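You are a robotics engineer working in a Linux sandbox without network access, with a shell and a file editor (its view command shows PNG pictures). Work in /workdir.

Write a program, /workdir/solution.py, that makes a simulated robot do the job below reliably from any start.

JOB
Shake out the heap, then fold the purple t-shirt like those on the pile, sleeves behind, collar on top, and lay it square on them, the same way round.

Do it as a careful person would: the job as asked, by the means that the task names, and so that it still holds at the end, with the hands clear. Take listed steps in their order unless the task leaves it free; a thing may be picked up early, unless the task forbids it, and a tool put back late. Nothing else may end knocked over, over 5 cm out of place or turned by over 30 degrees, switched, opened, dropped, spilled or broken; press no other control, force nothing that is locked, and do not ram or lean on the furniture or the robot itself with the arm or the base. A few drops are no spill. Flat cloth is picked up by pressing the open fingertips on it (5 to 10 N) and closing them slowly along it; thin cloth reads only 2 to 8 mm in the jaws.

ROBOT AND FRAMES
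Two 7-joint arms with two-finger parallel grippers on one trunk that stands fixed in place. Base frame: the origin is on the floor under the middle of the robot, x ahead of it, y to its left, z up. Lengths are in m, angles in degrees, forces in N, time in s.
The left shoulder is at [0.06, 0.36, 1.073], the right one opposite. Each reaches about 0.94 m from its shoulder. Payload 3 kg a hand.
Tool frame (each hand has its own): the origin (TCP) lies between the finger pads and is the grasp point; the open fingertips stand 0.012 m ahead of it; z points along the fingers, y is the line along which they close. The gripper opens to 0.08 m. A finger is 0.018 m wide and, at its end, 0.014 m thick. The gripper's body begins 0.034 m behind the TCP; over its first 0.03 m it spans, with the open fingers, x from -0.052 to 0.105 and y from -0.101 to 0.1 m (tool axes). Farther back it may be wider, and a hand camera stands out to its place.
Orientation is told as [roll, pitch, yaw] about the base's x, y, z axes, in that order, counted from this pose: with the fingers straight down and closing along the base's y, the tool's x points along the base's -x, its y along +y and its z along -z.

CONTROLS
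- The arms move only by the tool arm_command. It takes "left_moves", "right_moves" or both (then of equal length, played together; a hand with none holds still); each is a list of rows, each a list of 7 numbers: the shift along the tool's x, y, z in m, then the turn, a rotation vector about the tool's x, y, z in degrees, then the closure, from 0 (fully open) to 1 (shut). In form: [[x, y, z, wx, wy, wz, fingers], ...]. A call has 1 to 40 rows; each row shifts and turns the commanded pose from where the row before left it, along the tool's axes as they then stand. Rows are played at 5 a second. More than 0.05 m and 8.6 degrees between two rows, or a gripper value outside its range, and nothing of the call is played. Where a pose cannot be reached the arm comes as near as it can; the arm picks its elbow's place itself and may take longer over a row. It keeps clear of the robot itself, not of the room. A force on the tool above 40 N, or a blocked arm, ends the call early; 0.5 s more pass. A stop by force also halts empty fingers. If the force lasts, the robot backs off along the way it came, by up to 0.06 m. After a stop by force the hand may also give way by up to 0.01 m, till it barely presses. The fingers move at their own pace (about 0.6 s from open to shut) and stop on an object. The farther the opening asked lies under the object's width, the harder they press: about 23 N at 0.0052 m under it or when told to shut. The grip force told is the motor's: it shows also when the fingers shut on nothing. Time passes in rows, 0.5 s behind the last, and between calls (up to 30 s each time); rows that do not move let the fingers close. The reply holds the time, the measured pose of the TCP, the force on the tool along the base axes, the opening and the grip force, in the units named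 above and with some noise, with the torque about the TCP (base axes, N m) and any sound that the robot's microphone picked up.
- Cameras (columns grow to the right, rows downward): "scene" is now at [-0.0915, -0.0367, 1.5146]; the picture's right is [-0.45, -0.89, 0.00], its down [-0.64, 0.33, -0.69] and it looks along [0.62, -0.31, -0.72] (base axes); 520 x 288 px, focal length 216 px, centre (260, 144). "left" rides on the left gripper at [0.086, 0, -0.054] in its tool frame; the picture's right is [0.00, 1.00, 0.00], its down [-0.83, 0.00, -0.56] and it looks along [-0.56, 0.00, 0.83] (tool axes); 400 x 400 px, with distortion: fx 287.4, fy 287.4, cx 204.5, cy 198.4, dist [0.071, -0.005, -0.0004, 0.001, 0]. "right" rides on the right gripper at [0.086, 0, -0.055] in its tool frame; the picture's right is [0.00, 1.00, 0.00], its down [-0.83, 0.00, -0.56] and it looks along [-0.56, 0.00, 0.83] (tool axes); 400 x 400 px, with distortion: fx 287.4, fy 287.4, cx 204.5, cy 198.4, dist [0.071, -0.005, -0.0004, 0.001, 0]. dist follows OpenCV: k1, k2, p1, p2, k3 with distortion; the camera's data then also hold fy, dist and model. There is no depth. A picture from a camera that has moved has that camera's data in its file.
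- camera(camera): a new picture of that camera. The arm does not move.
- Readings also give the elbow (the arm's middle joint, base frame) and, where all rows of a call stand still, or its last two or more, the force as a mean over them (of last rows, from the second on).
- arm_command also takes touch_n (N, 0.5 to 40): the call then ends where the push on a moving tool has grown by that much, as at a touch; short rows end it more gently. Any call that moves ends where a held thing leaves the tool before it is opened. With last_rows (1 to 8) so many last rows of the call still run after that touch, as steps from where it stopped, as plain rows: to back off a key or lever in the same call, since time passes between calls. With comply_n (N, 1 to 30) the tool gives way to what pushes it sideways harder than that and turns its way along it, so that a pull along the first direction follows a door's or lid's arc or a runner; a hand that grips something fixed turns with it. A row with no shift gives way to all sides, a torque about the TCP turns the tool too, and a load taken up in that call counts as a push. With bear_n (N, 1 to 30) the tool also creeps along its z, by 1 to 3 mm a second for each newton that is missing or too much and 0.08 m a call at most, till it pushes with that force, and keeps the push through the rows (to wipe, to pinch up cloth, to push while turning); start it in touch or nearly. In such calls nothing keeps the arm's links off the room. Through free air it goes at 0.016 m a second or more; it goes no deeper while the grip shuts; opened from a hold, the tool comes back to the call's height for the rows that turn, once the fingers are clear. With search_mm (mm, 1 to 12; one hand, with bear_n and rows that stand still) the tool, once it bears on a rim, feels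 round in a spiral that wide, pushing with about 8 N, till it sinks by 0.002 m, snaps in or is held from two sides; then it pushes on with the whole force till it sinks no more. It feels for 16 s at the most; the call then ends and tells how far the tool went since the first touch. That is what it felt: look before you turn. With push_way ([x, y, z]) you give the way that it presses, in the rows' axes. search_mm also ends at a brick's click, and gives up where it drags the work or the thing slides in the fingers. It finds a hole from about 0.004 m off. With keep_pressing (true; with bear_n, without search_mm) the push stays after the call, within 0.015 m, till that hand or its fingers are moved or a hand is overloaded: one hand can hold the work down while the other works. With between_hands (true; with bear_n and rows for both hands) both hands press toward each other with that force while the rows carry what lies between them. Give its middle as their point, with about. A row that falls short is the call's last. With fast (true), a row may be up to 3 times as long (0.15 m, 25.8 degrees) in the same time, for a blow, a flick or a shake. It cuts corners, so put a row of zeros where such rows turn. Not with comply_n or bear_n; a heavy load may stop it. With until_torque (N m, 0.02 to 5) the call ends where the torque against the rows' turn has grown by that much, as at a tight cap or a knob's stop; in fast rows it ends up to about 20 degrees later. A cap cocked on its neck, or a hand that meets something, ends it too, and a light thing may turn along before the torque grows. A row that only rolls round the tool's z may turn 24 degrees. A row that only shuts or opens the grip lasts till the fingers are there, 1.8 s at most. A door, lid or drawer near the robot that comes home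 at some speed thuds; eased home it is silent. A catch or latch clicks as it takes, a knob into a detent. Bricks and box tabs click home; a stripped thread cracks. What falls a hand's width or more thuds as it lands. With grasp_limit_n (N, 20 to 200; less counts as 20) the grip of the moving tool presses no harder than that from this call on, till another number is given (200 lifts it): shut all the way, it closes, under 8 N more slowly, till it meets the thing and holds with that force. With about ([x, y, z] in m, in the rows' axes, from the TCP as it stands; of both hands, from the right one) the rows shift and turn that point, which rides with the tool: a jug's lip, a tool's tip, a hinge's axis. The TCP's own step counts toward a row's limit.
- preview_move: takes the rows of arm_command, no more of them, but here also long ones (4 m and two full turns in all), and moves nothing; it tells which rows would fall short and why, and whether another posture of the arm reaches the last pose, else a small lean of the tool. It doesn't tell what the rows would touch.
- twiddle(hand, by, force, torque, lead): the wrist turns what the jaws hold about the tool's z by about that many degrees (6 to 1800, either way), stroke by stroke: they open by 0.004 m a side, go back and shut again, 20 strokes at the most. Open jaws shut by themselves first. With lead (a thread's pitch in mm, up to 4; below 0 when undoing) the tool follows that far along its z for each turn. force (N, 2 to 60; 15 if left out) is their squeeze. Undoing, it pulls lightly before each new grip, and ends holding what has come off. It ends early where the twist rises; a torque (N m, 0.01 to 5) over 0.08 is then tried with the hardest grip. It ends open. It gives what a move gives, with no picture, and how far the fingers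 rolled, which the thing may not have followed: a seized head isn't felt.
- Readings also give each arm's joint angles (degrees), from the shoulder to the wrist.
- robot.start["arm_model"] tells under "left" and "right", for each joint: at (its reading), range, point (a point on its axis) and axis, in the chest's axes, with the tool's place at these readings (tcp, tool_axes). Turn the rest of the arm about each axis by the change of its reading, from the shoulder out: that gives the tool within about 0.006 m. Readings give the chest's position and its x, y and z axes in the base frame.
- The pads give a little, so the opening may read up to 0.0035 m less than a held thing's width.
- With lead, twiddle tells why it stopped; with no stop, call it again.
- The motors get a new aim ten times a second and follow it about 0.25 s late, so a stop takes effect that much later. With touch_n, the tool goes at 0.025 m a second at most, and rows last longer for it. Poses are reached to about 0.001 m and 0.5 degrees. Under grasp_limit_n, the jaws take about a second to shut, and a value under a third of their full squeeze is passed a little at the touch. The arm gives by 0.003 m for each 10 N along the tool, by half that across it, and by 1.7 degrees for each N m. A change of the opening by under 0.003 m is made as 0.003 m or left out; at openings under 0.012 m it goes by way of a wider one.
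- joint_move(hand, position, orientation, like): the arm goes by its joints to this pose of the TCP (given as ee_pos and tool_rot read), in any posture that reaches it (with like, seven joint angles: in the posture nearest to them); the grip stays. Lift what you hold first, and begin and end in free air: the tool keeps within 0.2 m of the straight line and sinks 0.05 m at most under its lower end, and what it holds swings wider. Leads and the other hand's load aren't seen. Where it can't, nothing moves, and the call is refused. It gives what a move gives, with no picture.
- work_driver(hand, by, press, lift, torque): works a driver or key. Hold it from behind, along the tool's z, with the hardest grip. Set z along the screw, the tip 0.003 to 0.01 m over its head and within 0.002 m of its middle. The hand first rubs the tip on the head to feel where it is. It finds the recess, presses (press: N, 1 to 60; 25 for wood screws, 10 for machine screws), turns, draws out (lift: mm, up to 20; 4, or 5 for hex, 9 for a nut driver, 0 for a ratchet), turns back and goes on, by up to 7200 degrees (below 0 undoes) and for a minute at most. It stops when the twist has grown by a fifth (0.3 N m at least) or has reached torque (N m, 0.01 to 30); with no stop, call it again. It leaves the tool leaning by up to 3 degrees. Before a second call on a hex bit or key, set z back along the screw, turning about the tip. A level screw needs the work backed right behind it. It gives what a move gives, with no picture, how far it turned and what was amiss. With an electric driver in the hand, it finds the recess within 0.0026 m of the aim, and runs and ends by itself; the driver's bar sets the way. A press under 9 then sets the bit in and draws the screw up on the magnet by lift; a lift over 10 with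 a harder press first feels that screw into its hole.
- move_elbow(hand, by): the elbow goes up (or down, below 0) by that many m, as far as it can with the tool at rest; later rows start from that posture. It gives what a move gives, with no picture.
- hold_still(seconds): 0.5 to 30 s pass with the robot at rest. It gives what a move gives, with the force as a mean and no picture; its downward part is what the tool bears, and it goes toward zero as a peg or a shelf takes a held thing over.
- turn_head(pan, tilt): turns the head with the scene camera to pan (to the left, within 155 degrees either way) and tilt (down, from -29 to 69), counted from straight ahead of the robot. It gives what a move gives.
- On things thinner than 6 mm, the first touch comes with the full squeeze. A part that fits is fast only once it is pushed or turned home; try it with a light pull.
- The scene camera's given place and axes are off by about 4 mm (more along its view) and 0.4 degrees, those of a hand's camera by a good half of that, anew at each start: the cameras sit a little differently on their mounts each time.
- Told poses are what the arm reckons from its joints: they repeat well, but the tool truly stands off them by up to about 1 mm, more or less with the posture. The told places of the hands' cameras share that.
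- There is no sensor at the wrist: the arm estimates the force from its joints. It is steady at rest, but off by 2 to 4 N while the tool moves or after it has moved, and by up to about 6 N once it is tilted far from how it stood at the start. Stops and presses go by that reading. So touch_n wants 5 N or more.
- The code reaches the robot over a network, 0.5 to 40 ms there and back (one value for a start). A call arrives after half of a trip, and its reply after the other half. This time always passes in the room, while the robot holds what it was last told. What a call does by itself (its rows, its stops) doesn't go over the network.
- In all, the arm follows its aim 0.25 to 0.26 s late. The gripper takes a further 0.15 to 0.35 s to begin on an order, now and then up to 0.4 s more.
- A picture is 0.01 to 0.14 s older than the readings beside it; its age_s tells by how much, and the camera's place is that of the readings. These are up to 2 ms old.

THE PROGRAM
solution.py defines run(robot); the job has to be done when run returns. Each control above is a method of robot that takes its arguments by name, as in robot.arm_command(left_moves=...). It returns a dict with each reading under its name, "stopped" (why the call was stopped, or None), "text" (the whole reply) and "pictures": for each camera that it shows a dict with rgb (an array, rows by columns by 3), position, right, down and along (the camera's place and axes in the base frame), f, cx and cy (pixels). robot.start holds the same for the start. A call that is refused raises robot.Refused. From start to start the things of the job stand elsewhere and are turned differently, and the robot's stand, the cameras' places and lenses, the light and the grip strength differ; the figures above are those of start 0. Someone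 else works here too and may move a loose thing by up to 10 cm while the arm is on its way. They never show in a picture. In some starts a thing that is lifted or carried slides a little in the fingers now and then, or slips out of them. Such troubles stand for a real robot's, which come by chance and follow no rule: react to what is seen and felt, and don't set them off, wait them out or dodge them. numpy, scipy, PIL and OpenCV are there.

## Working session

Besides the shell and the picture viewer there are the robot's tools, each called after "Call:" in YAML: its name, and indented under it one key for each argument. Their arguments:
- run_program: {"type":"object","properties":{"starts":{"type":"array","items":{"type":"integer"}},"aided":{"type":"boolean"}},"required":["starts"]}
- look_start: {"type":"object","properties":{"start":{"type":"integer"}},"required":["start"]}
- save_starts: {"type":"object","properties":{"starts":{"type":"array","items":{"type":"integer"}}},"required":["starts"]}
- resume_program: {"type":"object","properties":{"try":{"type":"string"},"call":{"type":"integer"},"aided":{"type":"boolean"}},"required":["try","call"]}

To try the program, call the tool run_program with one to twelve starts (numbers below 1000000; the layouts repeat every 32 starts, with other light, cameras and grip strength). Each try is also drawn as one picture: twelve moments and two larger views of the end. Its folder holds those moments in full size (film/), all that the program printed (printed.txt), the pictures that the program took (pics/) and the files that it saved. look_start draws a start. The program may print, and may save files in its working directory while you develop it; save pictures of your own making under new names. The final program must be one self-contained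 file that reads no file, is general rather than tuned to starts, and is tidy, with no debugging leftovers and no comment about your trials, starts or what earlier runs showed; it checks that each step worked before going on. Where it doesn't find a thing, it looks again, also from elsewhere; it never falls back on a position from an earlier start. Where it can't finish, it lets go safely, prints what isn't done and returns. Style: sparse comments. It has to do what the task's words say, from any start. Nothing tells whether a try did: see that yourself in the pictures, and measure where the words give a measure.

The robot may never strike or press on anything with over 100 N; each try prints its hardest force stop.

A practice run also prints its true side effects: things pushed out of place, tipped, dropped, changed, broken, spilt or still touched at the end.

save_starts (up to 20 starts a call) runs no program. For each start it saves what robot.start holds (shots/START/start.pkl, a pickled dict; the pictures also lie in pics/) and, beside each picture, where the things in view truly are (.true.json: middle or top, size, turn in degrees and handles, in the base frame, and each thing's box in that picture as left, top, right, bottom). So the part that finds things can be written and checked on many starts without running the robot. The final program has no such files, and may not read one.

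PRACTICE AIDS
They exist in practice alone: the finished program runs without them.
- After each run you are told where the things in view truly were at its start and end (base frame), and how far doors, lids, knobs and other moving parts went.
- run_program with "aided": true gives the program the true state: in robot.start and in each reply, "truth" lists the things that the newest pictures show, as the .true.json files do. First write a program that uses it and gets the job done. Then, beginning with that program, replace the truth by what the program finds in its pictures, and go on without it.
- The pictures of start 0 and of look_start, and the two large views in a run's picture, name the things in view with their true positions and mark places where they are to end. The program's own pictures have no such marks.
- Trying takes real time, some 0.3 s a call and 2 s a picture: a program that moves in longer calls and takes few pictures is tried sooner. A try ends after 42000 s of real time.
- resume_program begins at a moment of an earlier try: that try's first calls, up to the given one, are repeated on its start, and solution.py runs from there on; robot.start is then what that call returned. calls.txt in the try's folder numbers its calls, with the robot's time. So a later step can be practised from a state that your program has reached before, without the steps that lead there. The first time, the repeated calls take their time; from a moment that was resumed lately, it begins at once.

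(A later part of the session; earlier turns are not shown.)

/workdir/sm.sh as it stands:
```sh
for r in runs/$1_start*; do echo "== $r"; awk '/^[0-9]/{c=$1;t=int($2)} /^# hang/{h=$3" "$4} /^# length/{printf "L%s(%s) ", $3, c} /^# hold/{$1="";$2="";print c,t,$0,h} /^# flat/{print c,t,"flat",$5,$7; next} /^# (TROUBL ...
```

```bash
cd /workdir && cat dev/base.py && cat dev/x6.py dev/x7.py build.sh ed.py
```

```text
import contextlib

import cv2
import numpy as np
from scipy import ndimage, optimize
from scipy.spatial.transform import Rotation as Rot

HANDS = ("left", "right")
OTHER = {"left": "right", "right": "left"}
SIDE = {"left": 1.0, "right": -1.0}
SHOULDER = {h: np.array([0.06, 0.36 * SIDE[h], 1.073]) for h in HANDS}
DOWN = np.diag([-1.0, 1.0, -1.0])
UP = np.array([0.0, 0.0, 1.0])
TIP = 0.012
CELL = 0.002
REACH = 0.695
PATIENCE = 1200
PILE = np.array([0.345, 0.275])
BEND = (300, 260)
PALM = np.array([(x, y, -0.034) for x, side in ((-0.052, 0.025), (-0.03, 0.101), (0.03, 0.101), (0.07, 0.025), (0.105, 0.025))
                 for y in np.linspace(-side, side, 9)])


class Trouble(Exception):
    pass


def unit(v):
    v = np.asarray(v, float)
    return v / (np.linalg.norm(v) + 1e-12)


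def at(xy, z):
    return np.array([xy[0], xy[1], z], float)


def way(degrees):
    return np.array([np.cos(np.radians(degrees)), np.sin(np.radians(degrees))])


def bearing(v):
    return float(np.degrees(np.arctan2(v[1], v[0])))


def wrap(degrees):
    return (degrees + 180.0) % 360.0 - 180.0


def rpy(roll=0, pitch=0, yaw=0):
    return Rot.from_euler("xyz", [roll, pitch, yaw], degrees=True).as_matrix() @ DOWN


def aim(heading, tilt=0.0, roll=0.0):
    """Fingers raised by tilt from straight down toward heading, then rolled about themselves."""
    return Rot.from_euler("zyz", [roll, -tilt, heading], degrees=True).as_matrix() @ DOWN


def azimuth(hand, p):
    return bearing(np.asarray(p)[:2] - SHOULDER[hand][:2])


def stretch(hand, p, R):
    """Distance from the shoulder to the wrist for this pose of the tool."""
    v = np.asarray(p) - 0.207 * R[..., 2] - SHOULDER[hand]
    along = np.sum(v * R[..., 2], -1)
    return np.hypot(along, np.sqrt(abs(np.sum(v * v, -1) - along ** 2)) - 0.088)


def lean(hand, p, R, reach=REACH):
    """R, leant outward from the shoulder as little as brings p within reach."""
    if stretch(hand, p, R) <= reach:
        return R
    axis = at(way(azimuth(hand, p) - 90), 0)
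    options = Rot.from_rotvec(np.radians(np.arange(110))[:, None] * axis).as_matrix() @ R
    lengths = stretch(hand, p, options)
    return options[np.argmax((lengths <= reach) | (np.diff(lengths, append=9) > -0.0003))]


def wrist_turn(hand, p, heading):
    """How far this heading turns the last joint from the middle of its range."""
    return wrap(heading - azimuth(hand, p) + 45 * SIDE[hand])


def to_angles(hand, p, R):
    """The swing of the fingers from straight down (two numbers) and their heading, unwrapped for the wrist."""
    swing = unit(np.cross(-UP, R[:, 2])) * np.degrees(np.arccos(np.clip(-R[2, 2], -1, 1)))
    heading = bearing(-Rot.from_rotvec(-swing, degrees=True).apply(R[:, 0]))
    return at(swing, wrist_turn(hand, p, heading) + azimuth(hand, p) - 45 * SIDE[hand])


def from_angles(angles):
    return Rot.from_rotvec(at(angles, 0), degrees=True).as_matrix() @ aim(angles[2])


class Frame:
    """Level axes: the first runs along heading, the second to the right of it."""

    def __init__(self, origin, heading):
        self.origin, self.heading = np.asarray(origin, float)[:2], heading
        self.axes = np.array([way(heading), way(heading - 90)])

    def place(self, points):
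        return self.origin + np.asarray(points, float) @ self.axes

    def local(self, points):
        return (np.asarray(points, float)[..., :2] - self.origin) @ self.axes.T


def project(pic, points):
    d = np.asarray(points, float) - pic["position"]
    z = np.maximum(d @ pic["along"], 1e-3)
    x, y = d @ pic["right"] / z, d @ pic["down"] / z
    if "dist" in pic:
        k1, k2, p1, p2, _ = pic["dist"]
        r = np.minimum(x * x + y * y, 3.0)
        k = 1 + k1 * r + k2 * r * r
        x, y = x * k + 2 * p1 * x * y + p2 * (r + 2 * x * x), y * k + p1 * (r + 2 * y * y) + 2 * p2 * x * y
    return np.stack([pic["cx"] + pic["f"] * x, pic["cy"] + pic.get("fy", pic["f"]) * y], -1)


def rays(pic, pixels):
    uv = np.asarray(pixels, float).reshape(-1, 1, 2)
    K = np.array([[pic["f"], 0, pic["cx"]], [0, pic.get("fy", pic["f"]), pic["cy"]], [0, 0, 1]])
    n = cv2.undistortPoints(uv, K, np.asarray(pic.get("dist", np.zeros(5)), float)).reshape(-1, 2)
    d = n[:, :1] * pic["right"] + n[:, 1:] * pic["down"] + pic["along"]
    return d / np.linalg.norm(d, axis=1, keepdims=True)


def on_plane(pic, pixels, point, normal=UP):
    d = rays(pic, pixels)
    return pic["position"] + d * (np.dot(point - pic["position"], normal) / (d @ normal))[:, None]


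def purple(rgb):
    r, g, b = np.moveaxis(cv2.GaussianBlur(rgb, (3, 3), 0).astype(np.float32) + 4, -1, 0)
    return (b > 1.13 * g) & (r > 0.98 * g) & (r < 1.15 * b)


def largest(mask):
    labels, n = ndimage.label(mask)
    if n == 0:
        return mask
    return labels == 1 + np.argmax(np.bincount(labels.ravel())[1:])


def pixels(mask):
    return np.argwhere(mask)[:, ::-1].astype(float)


class Arms:
    def __init__(self, robot):
        self.robot = robot
        self.state = dict(robot.start)
        self.closure = {h: 1.0 if self.width(h) < 0.025 else 1 - self.width(h) / 0.08 for h in HANDS}

    def note(self, reply):
        self.state.update(reply)
        return reply

    def pos(self, hand):
        return np.array(self.state[hand + "_ee_pos"], float)

    def rot(self, hand):
        return rpy(*self.state[hand + "_tool_rot"])

    def width(self, hand):
        return self.state[hand + "_width"]

    def span(self):
        return np.linalg.norm(self.pos("left") - self.pos("right"))

    def force(self, hand):
        return np.array(self.state[hand + "_contact_force"], float)

    def look(self, camera):
        pic = dict(self.note(self.robot.camera(camera=camera))["pictures"][camera])
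        if camera in HANDS:
            pic["fingers"] = finger_corners(self.pos(camera), self.rot(camera), self.width(camera))
        return pic

    def play(self, tracks, **options):
        """Plays a list of (position, rotation, closure) for each hand, five a second, and checks the arrival."""
        rows = {}
        for hand, track in tracks.items():
            p, R = self.pos(hand), self.rot(hand)
            rows[hand] = []
            for q, S, closure in track:
                turn = Rot.from_matrix(R.T @ S).as_rotvec(degrees=True)
                rows[hand].append([*map(float, R.T @ (q - p)), *map(float, turn), float(np.clip(closure, 0, 1))])
                if np.linalg.norm(q - p) > 0.049 or np.linalg.norm(turn) > 8.5:
                    options["fast"] = True
                p, R = q, S
                self.closure[hand] = closure
        for i in range(0, len(next(iter(rows.values()))), 40):
            reply = self.note(self.robot.arm_command(**{h + "_moves": r[i:i + 40] for h, r in rows.items()}, **options))
            if "touch_n" in options:
                return reply
            if reply["stopped"]:
                raise Trouble(reply["stopped"])
            for hand, track in tracks.items():
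                miss = self.pos(hand) - track[:i + 40][-1][0]
                if np.linalg.norm(miss) > (0.05 if "bear_n" in options else 0.025):
                    raise Trouble(f"the {hand} hand fell short")
        return reply

    def path(self, *legs, **options):
        """Each leg gives (position, rotation, closure) for its hands; what is left out stays."""
        hands = [h for h in HANDS if any(h in leg for leg in legs)]
        now = {h: (self.pos(h), self.rot(h), self.closure[h]) for h in hands}
        tracks = {h: [] for h in hands}
        for leg in legs:
            count, ends = leg.get("rows", 1), {}
            for h in hands:
                goal = [old if new is None else new for old, new in zip(now[h], [*leg.get(h, ()), None, None, None])]
                ends[h] = [np.r_[p, to_angles(h, p, R), c] for p, R, c in (now[h], goal)]
                change = ends[h][1] - ends[h][0]
                count = max(count, 5 * np.linalg.norm(change[:3]) / leg.get("speed", 0.4),
                            5 * np.linalg.norm(change[3:6]) / leg.get("spin", 75.0))
            share = np.linspace(0, 1, int(np.ceil(count)) + 1)[1:]
            eased = share - leg.get("ease", 0.6) * np.sin(2 * np.pi * share) / (2 * np.pi)
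            for h, (first, last) in ends.items():
                tracks[h] += [(v[:3], lean(h, v[:3], from_angles(v[3:6]), REACH + 0.012), v[6])
                              for v in first + eased[:, None] * (last - first)]
                now[h] = tracks[h][-1]
        return self.play(tracks, **options)

    def raise_elbows(self):
        """Brings back an elbow that has swung out to the side."""
        for hand in HANDS:
            wrist = self.pos(hand) - 0.207 * self.rot(hand)[:, 2]
            if abs((self.state[hand + "_elbow"] - SHOULDER[hand])[:2] @ way(azimuth(hand, wrist) + 90)) > 0.09:
                try:
                    self.note(self.robot.move_elbow(hand=hand, by=0.3))
                except self.robot.Refused:
                    dbg("elbow refused", sys.exc_info()[1])  #D
                    pass

    def unwind(self, hand, swing=0, slack=22):
        """Gives an empty arm its plain posture back, the upper arm twisted outward by swing."""
        angles = self.state[hand + "_joint angles"]
        if abs(angles[2] - swing) > slack:
            like = [-SIDE[hand] * azimuth(hand, self.pos(hand)) - swing, 0, swing, angles[3], 0, *angles[5:]]
            try:
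                self.note(self.robot.joint_move(hand=hand, position=self.state[hand + "_ee_pos"],
                                                orientation=self.state[hand + "_tool_rot"], like=like))
            except self.robot.Refused:
                dbg("unwind refused", sys.exc_info()[1])  #D
                pass

    def move(self, **leg):
        return self.path(leg)

    def grip(self, hands, closures, **options):
        """Steps the fingers through the closures; the tool rocks a little so that no row waits for them."""
        return self.play({h: [(self.pos(h) + 0.001 * self.rot(h)[:, 0] * ((i + 1) % 2), self.rot(h), c)
                              for i, c in enumerate(closures)] for h in hands}, **options)


PATIENCE = 480
_judge = Job.judge
def judge(self):
    _judge(self)
    if int(self.top * 1e6) % 6 == 0:
        dbg("TROUBLE forced recovery"); self.stacked = False
Job.judge = judge


def setup(robot):
    job = Job(robot)
    job.top, job.table = 0.7487, Frame([0.4569, 0.1022], -2.5)
    job.home = Frame([0.6746, -0.6748], 9.7)
    job.pile = Frame([0.6941, -0.829], 3.4)
    job.hem_line = max(0.035, job.table.local([0.7, 0.12])[1])
    measure = job.measure
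    job.measure = lambda sheet, expected, tol: measure(sheet, expected, 0.2)
    return job


def run(robot):
    job = setup(robot)
    def back():
        shirt, inner, printed, error = job.inspect(Frame([0.749, 0.0771], -0.1))
        job.fold_side(shirt, inner)
        job.fold_across()
        job.double_back(); job.stack()
        job.judge()
    job.persist(back, 1)
    if job.stacked: job.persist(job.tidy, 1)

def find_print(sheet, heading):
    box, size = fit_box(sheet.outline(cloth(sheet)), heading)
    return Frame(box.place([0, size[1] / 2 - 0.05]), box.heading)
#!/bin/bash
cd /workdir
if [ "$1" = final ]; then cat dev/base.py dev/vis.py dev/shirt.py dev/pile.py dev/job.py | grep -v '#D$' > solution.py
else cat dev/base.py dev/vis.py dev/shirt.py dev/pile.py dev/job.py dev/dbg.py $1 > solution.py; fi
python3 -m py_compile solution.py
def swap(file, start, end, text):
    s=open(file).read(); a=s.index(start); b=s.index(end,a+1) if end else len(s)
    open(file,'w').write(s[:a]+text+s[b:])
def sub(file, old, new):
    s=open(file).read(); assert s.count(old)>=1,(old,s.count(old)); open(file,'w').write(s.replace(old,new))
J,B,V,S='dev/job.py','dev/base.py','dev/vis.py','dev/shirt.py'
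```

```bash
cd /workdir && sed -n 258,412p dev/job.py
```

```text
class Opening(PileWork):
    """From the heap to a hold by one hem corner and the shoulder above it."""

    def pick_up(self, hand):
        """Takes the heap by its top, or a shirt that lies flatter by a corner."""
        sheet = self.overview()
        mask = ndimage.binary_fill_holes(cloth(sheet))
        middle = sheet.place(np.unravel_index(np.argmax(ndimage.distance_transform_edt(mask)), mask.shape))[:2]
        aside = {OTHER[hand]: self.rest(OTHER[hand])}
        if mask.sum() * CELL ** 2 < 0.08 and not self.over_pile(middle, 0.07):
            self.path(aside | {hand: self.pose(hand, at(middle, self.top + 0.16), 0) + (0.0,)},
                      {hand: self.pose(hand, at(middle, self.top + 0.042), 0), "speed": 0.2})
            self.grip([hand], [0.4, 1, 1, 1, 1, 1])
            if self.holds(hand):
                return
            sheet = self.overview()

        def merit(p, inward, sharp):
            depth, across = self.table.local(p).T
            handy = (np.linalg.norm(p - SHOULDER[hand][:2], axis=1) < 0.78) & (depth > 0.02) & (across > 0.1)
            return np.linalg.norm(p - middle, axis=1) + 0.04 * sharp + 2 * handy - self.over_pile(p, 0.06)

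        tip, inward = best_corner(sheet, merit)
        raised = self.over_pile(tip, 0.06)
        self.path(aside)
        self.pinch({hand: (tip + (0.07 if raised else 0.03) * inward, bearing(inward))}, 0.07, 0.06 if raised else 0.008)

    def shake(self):
        """Lifts the shirt in the right hand, shakes it and tells how far it hangs down."""
        legs = self.hoist("right", 0.15, 0.27)
        top = legs[-1]["right"][0]
        self.path(*legs, *[dict(right=(top - UP * dip,), speed=0.6, ease=0) for dip in (0.11, 0, 0.11, 0)], dict(rows=2))
        self.check("right")
        sheet = upright(self.look("scene"), top + [0, 0.1, 0], top - [0, 0.1, 0])
        length = min(top[2] - sheet.points(cloth(sheet))[:, 2].min(), 0.83)
        dbg("length", length)  #D
        return length

    def take_tail(self, hand, length):
        """Trails the lowest end of the hanging shirt on the table and pinches that."""
        toward = self.table.heading - 90
        start = self.table.place([0.15, 0.11 if hand == "left" else 0.16])
        end = start + min(length, 0.4) * way(toward)
        watch = {hand: (at(start + 0.05 * way(toward), self.top + 0.27), aim(toward if hand == "left" else 0, -8), 0.0)}
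        trail = dict(right=self.pose("right", at(end, self.top + max(length - 0.19, 0.15)), azimuth("right", end), 20), speed=0.25)
        self.path(dict(right=self.pose("right", at(start, self.top + length + 0.05), azimuth("right", start), 30), speed=0.3),
                  watch | trail)
        if hand == "right":
            self.path(dict(right=(at(end, self.top + 0.2), aim(0))), dict(right=(at(end, self.top + 0.21), None, 0.0), rows=4), watch)
        self.unwind(hand, slack=60)
        tip, inward = best_corner(self.view(hand), lambda p, inward, sharp: 0.04 * sharp - p @ way(toward))
        self.pinch({hand: (tip + 0.02 * inward, toward + np.clip(wrap(bearing(inward) - toward), -45, 45), 45)})

    def spread(self, span, widest):
        """Holds the shirt up, shakes it and draws it taut."""
        low = min(self.pos(h)[2] for h in HANDS)
        jolts = [self.pair(0.1, 0.32, height, span) | {"speed": 0.6, "ease": 0} for height in (0.64, 0.74)]
        self.path({h: (self.pos(h) + UP * 0.12,) for h in HANDS if self.pos(h)[2] < low + 0.05} | {"speed": 0.22, "ease": 0.4},
                  self.pair(0.1, 0.32, 0.74, span), *jolts, {"rows": 2})
        self.raise_elbows()
        while True:
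            self.check(*HANDS)
            mask = cloth(upright(self.look("scene"), self.pos("left"), self.pos("right")))
            sag = np.argmax(mask[:, 265:285].any(1)) * CELL
            pull = (self.force("left") - self.force("right"))[:2] @ self.table.axes[1] / 2
            dbg("spread", span, sag, pull)  #D
            if sag < 0.014 or pull > 3.0 or span > widest - 0.005:
                return Hang(mask, span)
            span = min(span + np.clip(0.7 * sag, 0.015, 0.04), widest)
            self.path(self.pair(0.1, 0.32, 0.74, span) | {"speed": 0.15, "rows": 3})

    def watch(self, hand, goal, alone=False):
        """Lets go with this hand, or with both if it is to work alone, and looks at a place with its camera."""
        self.release(*(HANDS if alone else [hand]), rise=0.04)
        heading = np.clip(azimuth(hand, goal), -35, 35)
        aside = {OTHER[hand]: self.rest(OTHER[hand])} if alone else {}
        self.path(aside | {hand: self.pose(hand, at(goal - 0.05 * way(heading), self.top + 0.3), heading, -12) + (0.0,)})
        self.unwind(hand, slack=60)
        return self.view(hand)

    def take_corner(self, hang, hand, sideways, alone=False):
        """Trails the shirt onto the table and moves one hand over to a corner that hangs free."""
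        span, (along, depth) = hang.span, hang.corner(sideways)
        expected = unit([1, -sideways]) @ self.table.axes
        across = np.clip(0.3 - 0.08 * SIDE[hand] - along, max(span / 2 - 0.08, 0.2), span / 2 + 0.1)
        self.path(self.pair(-0.03, max(across, 0.28), hang.corner()[1] + 0.1, span),
                  self.pair(-0.03, max(across, 0.28), max(depth - 0.03, 0.17), span) | {"speed": 0.25},
                  self.pair(0.33, across, max(depth - 0.2, 0.15), span, 10) | {"speed": 0.25})
        goal = self.table.place([max(0.06, 0.43 - depth), across + along])
        tip, inward = best_corner(self.watch(hand, goal, alone), lambda p, inward, sharp:
                                  0.1 * sharp + 0.06 * inward @ expected - np.linalg.norm(p - goal, axis=1) / 2 - 0.4 * p[:, 0])
        point = tip + 0.02 * inward
        point += self.table.axes[0] * max(0.015 - self.table.local(point)[0], 0)
        self.pinch({hand: (point, np.clip(bearing(inward), -45, 45), 45)})
        if alone:
            return self.hang_by_tails()
        span = np.hypot(depth, along - SIDE[hand] * span / 2) - 0.025
        return self.spread(span - 0.01, min(span + 0.08, 0.8))

    def take_shoulder(self, hang):
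        """Lays the shirt toward the robot, so that its far layer is on top, and takes the shoulder of that layer."""
        span, depth, across = hang.span, hang.corner()[1], hang.span / 2 - 0.04
        self.path(self.pair(0.33, across, depth + 0.05, span) | {"speed": 0.3},
                  self.pair(0.0, across, 0.17, span, 0) | {"speed": 0.22})
        sheet = self.watch("right", self.table.place([0.28, 0.42]))
        cuff = best_corner(sheet, lambda p, inward, sharp: self.table.local(p) @ [1, 0.15] + 0.02 * sharp)
        shoulder = best_corner(sheet, lambda p, inward, sharp:
                               0.1 * self.table.local(p)[:, 1] - abs(np.linalg.norm(p - cuff[0], axis=1) - 0.22))
        found = np.linalg.norm(shoulder[0] - cuff[0]) > 0.17 and shoulder[0][1] < cuff[0][1]
        tip, inward = shoulder if found else cuff
        self.pinch({"right": (tip + 0.02 * inward, 115, 15)}, opening=0.05)
        return self.spread(0.58, 0.67) if found else self.spread(0.5, 0.8)

    def hang_by_tails(self):
        """Shakes the shirt and takes its lowest end until it hangs at full length; the left hand takes the last one."""
        length = self.shake()
        for _ in range(3):
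            if length > 0.62:
                break
            self.take_tail("right", length)
            length = self.shake()
        self.take_tail("left", length)
        return self.spread(min(self.span() + 0.04, 0.75), 0.8)

    def open_out(self):
        if not self.holds("right"):
            self.park_pile()
            self.pick_up("right")
        hang, expected, seen = self.hang_by_tails(), None, []
        while (hold := hang.hold(expected)) != READY:
            dbg("hold", hold)  #D
            if self.state["time"] > PATIENCE:
                raise Trouble("the shirt did not open out")
            seen, expected = [*seen, hold], None
            if hold not in (DIAGONAL, *NEXT_CORNER) or seen.count(hold) > 1 + (hold == DIAGONAL):
                hang, seen = self.take_corner(hang, "right", 0.0, alone=True), []
            elif hold == DIAGONAL:
                hang = self.take_shoulder(hang)
            else:
                hand, sideways, expected = NEXT_CORNER[hold]
                hang = self.take_corner(hang, hand, sideways)
        dbg("hold", hold)  #D


class Flattening(Opening):
    """From the hold by hem and shoulder to a strip as wide as the pile."""

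    def lay_out(self, hem):
        """Draws the shirt over the table's front edge until it lies flat; the left hand holds it hem from its middle."""
        depth = next(d for d in np.arange(0.37, 0.2, -0.005)
                     if np.linalg.norm(self.table.place([d, self.hem_line]) - SHOULDER["left"][:2]) < 0.845)
        shirt = Frame(self.table.place([depth - FOLD, self.hem_line + 0.005]), self.table.heading + 5)
        held = {"left": (hem, 0.015), "right": (FOLD, 0.01 + np.sqrt(self.span() ** 2 - (hem - FOLD) ** 2))}
```

```bash
cd /workdir && cat dev/shirt.py dev/vis.py dev/pile.py dev/dbg.py
```

```text
# The flat shirt, as (across from its middle line, up from its hem).
HEM, CUFF, NECK = np.array([0.233, 0.0]), np.array([0.345, 0.522]), np.array([0.074, 0.672])
HALF = np.array([HEM, (0.233, 0.395), (0.275, 0.378), CUFF, (0.088, 0.654), NECK, (0.04, 0.652)])
PATTERN = np.vstack([HALF, HALF[::-1] * [-1, 1]])
RIM = np.vstack([np.linspace(p, q, int(np.linalg.norm(q - p) / 0.02), endpoint=False)
                 for p, q in zip(PATTERN, np.roll(PATTERN, -1, 0))])
FOLD = 0.13
STRIP, PACKET = np.array([0.278, 0.67]), np.array([0.28, 0.358])
COLLAR, COLLAR_TIPS = 0.193, 0.013
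INSET = 0.016
STATIONS = np.arange(0.1, 0.61, 0.05)
# The hanging shirt by what the left and the right hand hold: their span, then its depth every 5 cm across, in cm.
OUTLINES = {
    ("hem", "shoulder"): (61, 16, 43, 43, 43, 43, 43, 42, 42, 44, 50, 53, 53, 44),
    ("hem", "cuff"): (56, 43, 44, 45, 46, 47, 50, 51, 59, 60, 58, 42, 4, 0),
    ("hem", "neck"): (69, 16, 32, 36, 39, 38, 35, 33, 31, 29, 26, 27, 28, 27),
    ("hem", "far shoulder"): (74, 10, 18, 24, 31, 33, 34, 35, 34, 32, 29, 27, 24, 19),
    ("hem", "far cuff"): (76, 10, 16, 22, 42, 43, 42, 41, 40, 38, 37, 32, 27, 18),
    ("hem", "fold"): (58, 0, 2, 6, 10, 14, 18, 23, 28, 36, 44, 48, 43, 37),
    ("hem", "hem"): (42, 0, 0, 53, 55, 61, 61, 60, 61, 61, 55, 53, 0, 0),
    ("cuff", "cuff"): (64, 7, 17, 50, 51, 51, 51, 51, 51, 51, 51, 50, 17, 7),
    ("twist", "twist"): (74, 12, 18, 23, 27, 30, 30, 29, 24, 19, 15, 11, 9, 6),
}
READY, DIAGONAL, CUFFS = ("hem", "shoulder"), ("hem", "far cuff"), ("cuff", "cuff")
# For a hold: the hand that moves on to a hanging corner, how far to the right that is sought, and the hold this gives.
NEXT_CORNER = {
    ("hem", "cuff"): ("right", 0.0, DIAGONAL),
    ("hem", "neck"): ("right", 0.6, DIAGONAL),
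    ("hem", "far shoulder"): ("right", 0.4, ("hem", "cuff")),
    ("hem", "fold"): ("right", 0.0, DIAGONAL),
    ("hem", "hem"): ("right", 1.0, DIAGONAL),
    ("far cuff", "hem"): ("right", 0.2, CUFFS),
    ("far shoulder", "hem"): ("right", -0.3, CUFFS),
    ("shoulder", "hem"): ("right", -0.3, CUFFS),
    ("neck", "hem"): ("left", -0.6, DIAGONAL[::-1]),
    CUFFS: ("left", -0.8, DIAGONAL),
}


def upright(pic, a, b):
    """The picture on the upright plane through a and b; columns run from a toward b."""
    along = unit(at(b - a, 0))
    return Sheet(pic, (a + b) / 2 - 0.55 * along, -UP, along, (0.9, 1.1))


def cloth(sheet):
    mask = largest(ndimage.binary_opening(purple(sheet.rgb) & sheet.seen, iterations=2))
    if mask.sum() * CELL ** 2 < 0.003:
        raise Trouble("the shirt is not in view")
    return mask


def inside(sheet, inset):
    """The shirt's points that lie at least inset within its outline."""
    points = sheet.points(ndimage.distance_transform_edt(ndimage.binary_fill_holes(cloth(sheet))) * CELL > inset)
    if len(points) * CELL ** 2 < 0.01:
        raise Trouble("the shirt lies crumpled")
    return points


def far_edge(inner):
    return np.array([inner[abs(inner[:, 1] - v) < 0.02, 0].max(initial=0) + INSET for v in STATIONS])


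def find_print(sheet, heading):
    """The frame at the foot of the print, whose second axis runs toward the hem."""
    mask, green = cloth(sheet), sheet.rgb[..., 1]
    points = sheet.points(ndimage.binary_fill_holes(mask) & ~mask & (green > 1.3 * np.median(green[mask])))
    if len(points) * CELL ** 2 < 0.001:
        raise Trouble("the shirt's front does not show")
    box, size = fit_box(points[np.linalg.norm(points - np.median(points, 0), axis=1) < 0.12], heading)
    return Frame(box.place([0, size[1] / 2]), box.heading)


def best_corner(sheet, merit):
    """The point of the shirt's outline, and the way inward there, that merit(points, inward, sharpness) likes best."""
    mask = ndimage.binary_fill_holes(cloth(sheet))
    points = sheet.outline(mask)[:, :2]
    points = points[sheet.sample(ndimage.binary_erosion(sheet.seen, iterations=6), points) > 0.5]
    if not len(points):
        raise Trouble("no edge of the shirt is in view")
    soft = cv2.GaussianBlur(mask.astype(np.float32), (0, 0), 0.016 / CELL)
    inward = np.stack([sheet.sample(g, points) for g in np.gradient(soft)], -1) @ sheet.axes[:, :2]
    inward /= np.linalg.norm(inward, axis=1, keepdims=True) + 1e-9
    best = np.argmax(merit(points, inward, 2 - 4 * sheet.sample(soft, points)))
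    return points[best], inward[best]


class Hang:
    """The outline of a shirt that hangs taut between the hands, as (right of their middle, below them)."""

    def __init__(self, mask, span):
        self.points, self.span = np.argwhere(ndimage.binary_fill_holes(mask))[:, ::-1] * CELL - [0.55, 0], span

    def corner(self, sideways=0.0):
        low = self.points[self.points[:, 1] > 0.45 * self.points[:, 1].max()]
        return low[np.argmax(low @ [sideways, 1])]

    def hold(self, expected=None):
        """What the left and the right hand have hold of, if the outline tells."""
        outline = [self.span, *(self.points[abs(self.points[:, 0] - x) < 0.012, 1].max(initial=0) for x in np.linspace(-0.3, 0.3, 13))]
        misfit, hold = min((np.minimum(abs(np.r_[span, depths[::turn]] / 100 - outline), 0.12).mean() - 0.012 * (hold[::turn] == expected),
                            hold[::turn]) for hold, (span, *depths) in OUTLINES.items() for turn in (1, -1))
        dbg("hang", self.span, misfit, hold)  #D
        return hold if misfit < 0.064 else None


def fit_pattern(sheet, mask, guess, rim):
    """The frame near guess that puts these pattern points on the outline, and each one's distance outside it."""
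    outside = (ndimage.distance_transform_edt(~mask) - ndimage.distance_transform_edt(mask)) * CELL

    def frame(v):
        return Frame(guess.origin + v[:2], guess.heading + 100 * v[2])

    def misses(v):
        return sheet.sample(outside, frame(v).place(rim))

    fits = [optimize.least_squares(misses, [x, y, 0], bounds=(-0.14, 0.14), loss="cauchy", f_scale=0.005, max_nfev=30)
            for x in (-0.02, 0.02) for y in (-0.03, 0.02, 0.07)]
    best = min(fits, key=lambda fit: fit.cost)
    return frame(best.x), best.fun


class Sheet:
    """A picture redrawn on a plane: cell (row, column) lies at origin + (row * rows + column * columns) * CELL."""

    def __init__(self, pic, origin, rows, columns, size):
        self.origin, self.axes = np.asarray(origin, float), np.array([rows, columns], float)
        cells = np.moveaxis(np.indices([int(s / CELL) for s in size]), 0, -1)
        self.uv = project(pic, self.place(cells)).astype(np.float32)
        self.rgb = self.draw(pic["rgb"])
        self.seen = self.draw(clear_view(pic).astype(np.uint8) * 255) > 250

    def draw(self, image):
        return cv2.remap(image, self.uv[..., 0], self.uv[..., 1], cv2.INTER_LINEAR)

    def place(self, cells):
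        return self.origin + np.asarray(cells) * CELL @ self.axes

    def cell(self, points):
        points = np.asarray(points, float)
        n = points.shape[-1]
        return (points - self.origin[:n]) @ self.axes[:, :n].T / CELL

    def points(self, mask):
        return self.place(np.argwhere(mask))

    def outline(self, mask):
        contours = cv2.findContours(mask.astype(np.uint8), cv2.RETR_EXTERNAL, cv2.CHAIN_APPROX_NONE)[0]
        return self.place(max(contours, key=len)[:, 0, ::-1])

    def sample(self, image, points):
        return ndimage.map_coordinates(image.astype(np.float32), np.moveaxis(self.cell(points), -1, 0), order=1, mode="nearest")


def clear_view(pic):
    seen = np.ones(pic["rgb"].shape[:2], np.uint8)
    seen[:3], seen[-3:], seen[:, :3], seen[:, -3:] = 0, 0, 0, 0
    for corners in pic.get("fingers", ()):
        cv2.fillConvexPoly(seen, cv2.convexHull(project(pic, corners).astype(np.int32)), 0)
    return seen > 0


def finger_corners(p, R, width):
    shape = np.array([(x, y, z) for x in (-0.012, 0.012) for z, ys in ((0.015, (-0.003, 0.017)), (-0.036, (0.003, 0.04)))
                      for y in ys]) + [0, width / 2, 0]
    return [p + (shape * [1, s, 1]) @ R.T for s in (1, -1)]


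def from_above(pic, z):
    return Sheet(pic, [1.15, 0.45, z], [-1, 0, 0], [0, -1, 0], (0.9, 1.6))


def fit_box(points, heading):
    """The tightest rectangle: a frame in its middle, turned as nearly to heading as it goes, and its size in that."""
    middle, _, angle = cv2.minAreaRect((points[:, :2] * 1000).astype(np.float32))
    box = Frame(np.array(middle) / 1000, heading + wrap(4 * (angle - heading)) / 4)
    return box, np.ptp(box.local(points), axis=0)


def find_table(pic, z):
    """The frame at the table's front left corner."""
    sheet = from_above(pic, z)
    tone = cv2.GaussianBlur(np.log(sheet.rgb.astype(np.float32) + 20), (0, 0), 1.5)
    step = np.hypot(*np.gradient(tone, axis=(0, 1))).max(-1)
    plain = ndimage.binary_erosion(sheet.seen & (step < 0.036), iterations=8)
    labels, count = ndimage.label(plain)
    ahead = sheet.place(np.moveaxis(np.indices(plain.shape), 0, -1))
    inner = labels[plain & (ahead[..., 0] > 0.52) & (ahead[..., 1] < 0.1) & ~purple(sheet.rgb)]
    if len(inner) < 1000:
        return None
    top = labels == np.argmax(np.bincount(inner))
    border = top & ~ndimage.binary_erosion(top) & ndimage.binary_erosion(sheet.seen, iterations=14)
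    normals = np.stack(np.gradient(ndimage.gaussian_filter(top.astype(np.float32), 3)), -1)[border]
    rim = sheet.points(border)[:, :2]
    best = None
    for heading in np.arange(-15, 15.1, 0.25):
        votes, corner = [], np.zeros(2)
        for outward in (way(heading + 180), way(heading + 90)):
            facing = normals @ outward > 0.9 * np.linalg.norm(normals, axis=1)
            counts, edges = np.histogram(rim[facing] @ outward, np.arange(-1, 1, CELL))
            counts = ndimage.gaussian_filter1d(counts.astype(float), 1.0)
            votes.append(counts.max())
            corner += outward * (edges[np.argmax(counts)] + 11 * CELL)
        if best is None or sum(votes) > sum(best[0]):
            best = votes, corner, heading
    return Frame(*best[1:]) if min(best[0]) > 10 else None


def find_pile(pic, z, heading, topped=False):
    """The frame of the pile, which is topped once the purple shirt lies on it."""
    sheet = from_above(pic, z)
    r, g, b = np.moveaxis(np.log(cv2.GaussianBlur(sheet.rgb, (0, 0), 1.0).astype(np.float32) + 8), -1, 0)
    yellow = g - b
    wood = np.percentile(yellow[sheet.seen & ~purple(sheet.rgb)], 35)
    mask = sheet.seen & (yellow > wood + 0.36) & (r - g < 0.5 * yellow) & (r > g - 0.1) & (g > np.median(g[sheet.seen]) - 0.4)
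    if topped:
        mask = ndimage.binary_closing(mask | sheet.seen & purple(sheet.rgb), iterations=3)
    mask = largest(ndimage.binary_opening(ndimage.binary_fill_holes(mask), iterations=3))
    if mask.sum() * CELL ** 2 < 0.04:
        return None
    pile, size = fit_box(sheet.outline(mask), heading)
    dbg("pile", pile, size)  #D
    return pile if abs(size - PILE).max() < (0.08 if topped else 0.03) else None


def pushed(middle, heading, side, length, bend):
    """The pile after a push toward side (counted from its heading) along an arc of bend degrees a metre."""
    turn = length * bend
    return middle + length * np.sinc(turn / 360) * way(heading + side + turn / 2), heading + turn


def push_point(middle, heading, side, bend, gap):
    """Where the fingers stand for that push: the tighter the arc, the farther from the middle of the edge."""
    depth, width = (np.where(side % 180 == turn, *PILE) for turn in (0, 90))
    aside = np.clip(bend / 2500, 0.065 - width / 2, width / 2 - 0.065)
    return middle - (depth / 2 + 0.016 + gap) * way(heading + side) + aside * way(heading + side - 90)


def pile_miss(middle, heading, goal):
    """How far the pile's ends are from goal's; the collar's end counts most."""
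    collar, fold = (np.linalg.norm((middle + u * way(heading)).T - goal.place([u, 0]), axis=-1) for u in (0.19, -0.19))
    return 0.75 * collar + 0.25 * fold


def plan_pushes(pile, goal, table, fence):
    """Up to three pushes (side, length, bend) toward goal that stay in reach, on the table and right of fence."""
    def pushes(plans):
        return [(90 * np.round(side) % 360, length * (length > 0.006), bend * np.where(np.round(side) % 2, *BEND))
                for side, length, bend in plans]

    def cost(plans):
        middle, heading, total = pile.origin[:, None], pile.heading, 0
        for side, length, bend in pushes(plans):
            for share in (0, 0.5, 1):
                pose = pushed(middle, heading, side, share * length, bend)
                fingers = push_point(*pose, side, bend, 0.035 * (share == 0)).T
                depth, across = table.local(pose[0].T).T
                left = across - [0.14, 0.18] @ abs(way(pose[1] - table.heading))
                reach = np.linalg.norm(fingers - SHOULDER["right"][:2], axis=1)
                beyond = [reach - 0.8, 0.335 - reach, fence + 0.06 - table.local(fingers)[:, 1]]
                beyond += [0.085 - depth, depth - 0.37, fence - left] if share else []
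                total += (length > 0) * (0.0007 + 3 * np.maximum(beyond, 0).sum(0))
            middle, heading = pose
            total += length * (0.01 + (bend / 2500) ** 2)
        return total + pile_miss(middle, heading, goal)

    random = np.random.default_rng(0)
    plans = random.uniform([[0], [0], [-1]], [[4], [0.6], [1]], (3, 3, 6000)) ** [[1], [2], [1]]
    for scatter in np.geomspace(0.3, 0.01, 40):
        best = plans[..., np.argsort(cost(plans))[:200]]
        change = random.normal(0, [[0.25], [0.2 * scatter], [2 * scatter]], (3, 3, 3000))
        plans = np.dstack([best, np.clip(best.repeat(15, -1) + change, [[-9], [0], [-1]], [[9], [0.4], [1]])])
    return [tuple(map(float, push)) for push in pushes(best[..., 0]) if push[1]]


import sys, time
LOG = open("trace.txt", "w")
def _f(x):
    if isinstance(x, Frame): return "Frame(%s,%.1f)" % (_f(x.origin), x.heading)
    if isinstance(x, dict): return "{" + ",".join("%s:%s" % (k, _f(v)) for k, v in x.items()) + "}"
    if isinstance(x, (list, tuple, np.ndarray)): return "[" + ",".join(map(_f, x)) + "]"
    return "%.4g" % round(x, 4) if isinstance(x, (float, np.floating)) else str(x)
def dbg(*a):
    print("#", *map(_f, a), file=LOG, flush=True)
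LAST = []
def snap(sheet):
    im = sheet.rgb[..., ::-1].copy(); im[~sheet.seen] //= 3
    LAST[:] = [sheet, im, "v%03d.jpg" % CALLS[0]]
    cv2.imwrite(LAST[2], im, [cv2.IMWRITE_JPEG_QUALITY, 95])
def mark(points, r=4):
    if not LAST: return
    for c in LAST[0].cell(np.array(points)[:, :2]): cv2.circle(LAST[1], (int(c[1]), int(c[0])), r, (0, 255, 0) if r > 1 else (0, 0, 255), 1)
    cv2.imwrite(LAST[2], LAST[1], [cv2.IMWRITE_JPEG_QUALITY, 95])
_note = Arms.note
CALLS = [0]
def _noted(self, reply):
    _note(self, reply); CALLS[0] += 1
    f, names = sys._getframe(1), []
    while f and f.f_code.co_name != "run":
        if f.f_code.co_name not in ("play", "path", "move", "<listcomp>"): names.append(f.f_code.co_name)
        f = f.f_back
    s = self.state
    if reply.get("pictures") and names[0] == "look":
        print("%d %.1f %s %s" % (CALLS[0], s["time"], "<".join(names[:3]), list(reply["pictures"])), file=LOG)
        for x in reply.get("truth", []):
            if "purple" in x["name"]: print("    T", _f(x.get("own_corners")), _f(x.get("neck")), x.get("lies_open"), file=LOG)
            if "folded" in x["name"] and set(names) & {"see_pile"}: print("    P", x["name"][7], x["centre"], x["yaw"] + 90, file=LOG)
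    else:
        print("%d %.1f %s" % (CALLS[0], s["time"], "<".join(names[:3])), time.strftime("%H:%M:%S"), reply.get("stopped") or "", file=LOG)
        for h in HANDS:
            print("    " + h[0], _f(s[h + "_ee_pos"]), _f(np.round(s[h + "_tool_rot"])), "F", _f(s[h + "_contact_force"]), "w", s[h + "_width"], s[h + "_grip_force"], "e", _f(np.round(s[h + "_elbow"], 2)), "q", _f(np.round(s[h + "_joint angles"])), file=LOG)
        for l in s["text"].split("\n"):
            if l and not l.startswith(("left_", "right_", "chest", "head", "time", "taken", "left joints allow", "right joints allow", "stopped")): print("    !", l, file=LOG)
    LOG.flush()
    return reply
Arms.note = _noted
```

```bash
cd /workdir && bash sm.sh 029 2>&1 | head -150; cat story.py; ls
```

```text
== runs/029_start128
L0.436(17) L0.69(24) 34 65   [hem,neck] 0.6521 0.042
49 89   [far shoulder,hem] 0.7128 0.0225
59 108   [hem,hem] 0.4421 0.0373
73 129   [neck,hem] 0.6976 0.0291
87 152   [far cuff,hem] 0.7857 0.0073
101 174   [cuff,cuff] 0.7127 0.0381
114 194   [hem,far cuff] 0.7958 0.0071
124 213   [hem,shoulder] 0.615 0.0112
131 230 flat [0.0022,0.0157,0.04] 2948
142 251 flat [0.0032,0.0188,0.0236] 0
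150 269 # box ([0.5841,-0.3159],-5.6) [0.273,0.6793]
162 293 # box ([0.5838,-0.2473],-5.2) [0.275,0.3464]
171 309 # box ([0.6065,-0.0064],-13.0) [0.2815,0.1883]
171 309 # berth ([0.6005,-0.0981],-4.6) 6 ([0.5604,-0.2955],79.4)
199 369 # box ([0.607,-0.0063],-13.0) [0.2824,0.1878]
205 385 # judge [-0.0115,-0.0106,0.0091,-0.0029] [-0.0028,-0.0118,0.0174,-0.001] -5.106
== runs/029_start132
L0.452(17) L0.712(24) 36 65   [twist,twist] 0.7416 0.0207
L0.728(44) 58 99   [far cuff,hem] 0.8 0.0209
72 120   [cuff,cuff] 0.7331 0.0265
84 139   [hem,far cuff] 0.8 0.0049
97 163   [hem,shoulder] 0.635 0.0212
102 172 flat [0.0025,0.0103,0.0398] 0
113 193 flat [0.0025,0.0186,0.0233] 1337
127 220 flat [0.0041,0.0164,0.0209] 0
135 238 # box ([0.6035,-0.2501],3.8) [0.2682,0.6789]
146 259 # box ([0.608,-0.174],0.0) [0.268,0.328]
156 277 # box ([0.6124,0.0492],-3.0) [0.2784,0.1837]
156 277 # berth ([0.613,-0.046],0.0) 3 ([0.5989,-0.2467],87.0)
183 335 # box ([0.6138,0.0475],-3.6) [0.2803,0.1844]
185 341 # TROUBLE second pinch [right]
187 347 # TROUBLE the right hand holds nothing
L0.318(218) L0.83(225) 233 459   [far shoulder,hem] 0.7204 0.0183
245 479   [shoulder,hem] 0.6161 0.0417
250 487 # TROUBLE the right hand fell short
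== runs/029_start134
L0.352(17) L0.76(24) 38 65   [far cuff,hem] 0.7664 0.0347
48 83   [cuff,cuff] 0.6849 0.0135
62 104   [hem,far cuff] 0.8 0.0109
72 125   [hem,shoulder] 0.608 0.0097
78 137 flat [0.0032,0.017,0.0415] 0
90 161 flat [0.0042,0.0306,0.0374] 1506
103 185 flat [0.0043,0.0259,0.0289] 0
118 215 flat [0.005,0.0297,0.0338] 1260
131 239 flat [0.0036,0.0232,0.0278] 0
139 255 # box ([0.554,-0.2882],-0.8) [0.2846,0.6897]
150 278 # box ([0.5574,-0.2149],-1.2) [0.2841,0.3471]
160 296 # box ([0.565,0.028],0.0) [0.286,0.188]
160 296 # berth ([0.561,-0.0677],-1.2) 1 ([0.5493,-0.2685],87.8)
194 370 # box ([0.565,0.027],0.0) [0.286,0.19]
200 386 # judge [0.018,0.004,-0.012,-0.0006] [0.024,0.001,-0.004,0.005] 0.9548
200 386 # TROUBLE forced recovery
== runs/029_start136
L0.424(17) L0.75(24) 36 67   [twist,twist] 0.7562 0.0214
L0.778(44) 57 106   [far cuff,hem] 0.7817 0.0295
68 129   [cuff,cuff] 0.6795 0.0137
80 148   [hem,far cuff] 0.7814 0.0358
92 170   [hem,shoulder] 0.6354 0.0205
97 179 flat [0.0047,0.024,0.0321] 3192
112 207 flat [0.0031,0.0258,0.0296] 0
120 224 # box ([0.5934,-0.2608],1.3) [0.2689,0.6867]
123 231 # TROUBLE second pinch [left]
133 254 # box ([0.586,-0.187],0.0) [0.268,0.354]
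143 271 # box ([0.5911,0.0322],-2.7) [0.2688,0.1834]
143 271 # berth ([0.579,-0.0664],-6.7) 0 ([0.5515,-0.2655],83.3)
183 359 # box ([0.5907,0.0314],-3.4) [0.268,0.1842]
185 365 # TROUBLE second pinch [right]
187 371 # TROUBLE the right hand holds nothing
L0.318(221) L0.776(228) 240 492   [far cuff,hem] 0.7566 0.0184
240 492 # TROUBLE the shirt did not open out
== runs/029_start139
16 25 # TROUBLE stopped in row 3 (right hand): the held thing left the tool; the commanded pose is now the measured one
L0.44(23) L0.656(30) 43 74   [hem,far shoulder] 0.702 0.0506
55 96   [hem,far cuff] 0.6715 0.0549
65 117   None 0.6094 0.0663
L0.734(73) 86 150   [hem,far cuff] 0.8 0.0281
97 173   [hem,shoulder] 0.6094 0.022
102 183 flat [0.003,0.0134,0.0384] 3090
114 206 flat [0.0032,0.0261,0.0316] 0
127 231 flat [0.0037,0.0213,0.0268] 1627
138 252 flat [0.0032,0.0158,0.0201] 0
147 270 # box ([0.5925,-0.2444],1.3) [0.2829,0.6847]
159 294 # box ([0.585,-0.162],0.0) [0.282,0.348]
169 313 # box ([0.5878,0.0487],-8.8) [0.2788,0.1844]
169 313 # berth ([0.5812,-0.0479],-4.3) 0 ([0.5621,-0.248],85.7)
198 378 # box ([0.5878,0.0489],-8.8) [0.2788,0.1847]
204 393 # judge [0.0046,-0.0113,0.0013,0.0029] [0.0079,-0.0043,0.0047,0.0144] -2.356
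== runs/029_start141
L0.372(17) L0.772(24) 36 66   [far cuff,hem] 0.7724 0.0217
48 86   [cuff,cuff] 0.6725 0.0152
62 105   [hem,far cuff] 0.8 0.0106
74 126   [hem,shoulder] 0.635 0.0194
79 136 flat [0.0036,0.0111,0.0204] 0
90 156 flat [0.0035,0.0099,0.0152] 1105
104 183 flat [0.0029,0.0179,0.0196] 0
112 201 # box ([0.6068,-0.2589],8.8) [0.286,0.6803]
124 225 # box ([0.6021,-0.192],1.0) [0.2813,0.3374]
134 243 # box ([0.593,0.046],0.0) [0.29,0.192]
134 243 # berth ([0.5918,-0.05],0.0) 2 ([0.581,-0.2509],88.0)
166 311 # box ([0.593,0.046],0.0) [0.29,0.192]
172 328 # judge [0.0011,0.0108,-0.0053,-0.0044] [0.0078,0.0042,0.002,0.001] 0.0991
== runs/029_start143
L0.43(17) L0.672(24) 38 67   [twist,twist] 0.7277 0.0474
L0.694(47) 60 110   [hem,far cuff] 0.7277 0.026
71 132   [hem,shoulder] 0.5954 0.022
76 142 flat [0.0028,0.0148,0.0286] 2872
88 165 flat [0.0042,0.0264,0.0315] 0
96 182 # box ([0.5608,-0.3389],-3.6) [0.2893,0.6839]
99 189 # TROUBLE second pinch [left]
101 194 # TROUBLE the left hand holds nothing
L0.83(104) 105 205 # TROUBLE stopped in row 13 (right hand): the held thing left the tool; the commanded pose is now the
L0.38(113) L0.694(120) 132 254   [hem,far shoulder] 0.687 0.0428
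146 274   [hem,far cuff] 0.7343 0.0464
156 294   [hem,shoulder] 0.62 0.0536
162 307 flat [0.0094,0.0478,0.078] 2520
177 330 flat [0.0098,0.0316,0.059] 923
192 354 flat [0.0063,0.0242,0.0344] 1827
206 381 flat [0.0088,0.0246,0.0359] 0
220 405 flat [0.0107,0.0281,0.0424] 907
220 405 # TROUBLE the shirt would not lie flat
L0.694(228) 240 438   [far cuff,hem] 0.7514 0.0185
252 458   [cuff,cuff] 0.7132 0.0217
264 478   [hem,far cuff] 0.8 0.0116
275 501   [hem,shoulder] 0.6136 0.0267
280 511 flat [0.0047,0.0152,0.0334] 2938
292 535 flat [0.0041,0.0262,0.0309] 0
300 551 # box ([0.5599,-0.3411],-3.7) [0.2937,0.6862]
310 569 # box ([0.5806,-0.2671],-11.9) [0.2998,0.3287]
320 588 # box ([0.6496,-0.0128],-15.2) [0.2914,0.1947]
320 588 # berth ([0.6254,-0.1067],-15.4) 0 ([0.5683,-0.2995],74.6)
348 646 # box ([0.6496,-0.0129],-15.5) [0.2919,0.1946]
350 653 # TROUBLE second pinch [right]
352 659 # TROUBLE the right hand holds nothing
== runs/029_start145
L0.316(17) L0.668(24) 36 67   [twist,twist] 0.7272 0.0255
L0.716(44) 57 105   [hem,far cuff] 0.8 0.0337
61 112 # TROUBLE the shirt is not in view
L0.456(71) L0.83(78) 84 167   [hem,neck] 0.6846 0.041
96 188   [hem,fold] 0.5021 0.0417
110 208   [twist,twist] 0.6087 0.043
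L0.64(119) 129 245   [far shoulder,hem] 0.6738 0.0553
144 268   [cuff,cuff] 0.6065 0.0572
159 289   [cuff,cuff] 0.7036 0.0285
L0.798(168) 179 332   [far shoulder,hem] 0.762 0.018
194 355   [hem,fold] 0.5692 0.0498
208 381   [twist,twist] 0.7122 0.0258
L0.758(216) 226 417   [neck,hem] 0.7507 0.0188
239 438   [twist,twist] 0.8 0.0459
L0.748(248) 260 477   [far cuff,hem] 0.7683 0.027
from hang import *
def story(run,lo=0,hi=999,skip=('take_tail','pick_up','see_pile','shake','survey')):
    S=states(run); ims=[]
    for s,n in zip(S,S[1:]+[{'where':''}]):
        if not max(lo,14)<=s['call']<=hi or any(k in s['where'] for k in skip): continue
        f=run+'/v%03d.jpg'%s['call']; im=None
        if 'spread' in s['where'] and 'spread' not in n['where']:
            sh=upright(load(s['file']),s['l'],s['r']); im=np.clip(sh.rgb[:350,50:500,::-1]*1.5,0,255).astype(np.uint8).copy()
            if s['T'] is not None:
                for k,c in enumerate(sh.cell(s['T'])): cv2.putText(im,'HHCCN'[k],(int(c[1])-54,int(c[0])+5),0,0.7,(0,200,0),2)
        elif os.path.exists(f): im=cv2.imread(f)[80:430,130:580].copy()
        if im is not None:
            cv2.putText(im,run.split('start')[1]+' %d'%s['call'],(3,340),0,0.8,(0,0,255),2); ims.append(im)
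    return ims
if __name__=='__main__':
    cols=int(sys.argv[1]); ims=[]
    for a in sys.argv[2:]:
        a=a.split(':'); ims+=story(glob.glob('runs/%s_*start%s'%tuple(a[0].split('_')))[0],*map(int,a[1:]))
    mont(ims,'pics/m.png',cols,min(1.3,1800/450/cols))
__pycache__
build.sh
cls.py
dev
dev_023
dev_024
dev_026
dev_027
dev_028
dev_029
ed.py
edges.py
feat.py
feet.py
gaps.py
hang.py
ik.py
jaws.py
mk.sh
mock
mock.py
mont.py
ortho0.py
p1.py
pics
pinches.py
raw.py
res.py
runs
shots
show.py
sm.sh
solution.py
start0
story.py
swiv.py
t1.py
t10.py
t11.py
t12.py
t13.py
t14.py
t15.py
t2.py
t3.py
t4.py
t5.py
t6.py
t7.py
t8.py
t9.py
tools.py
tr.py
vs.py
vv.py
```

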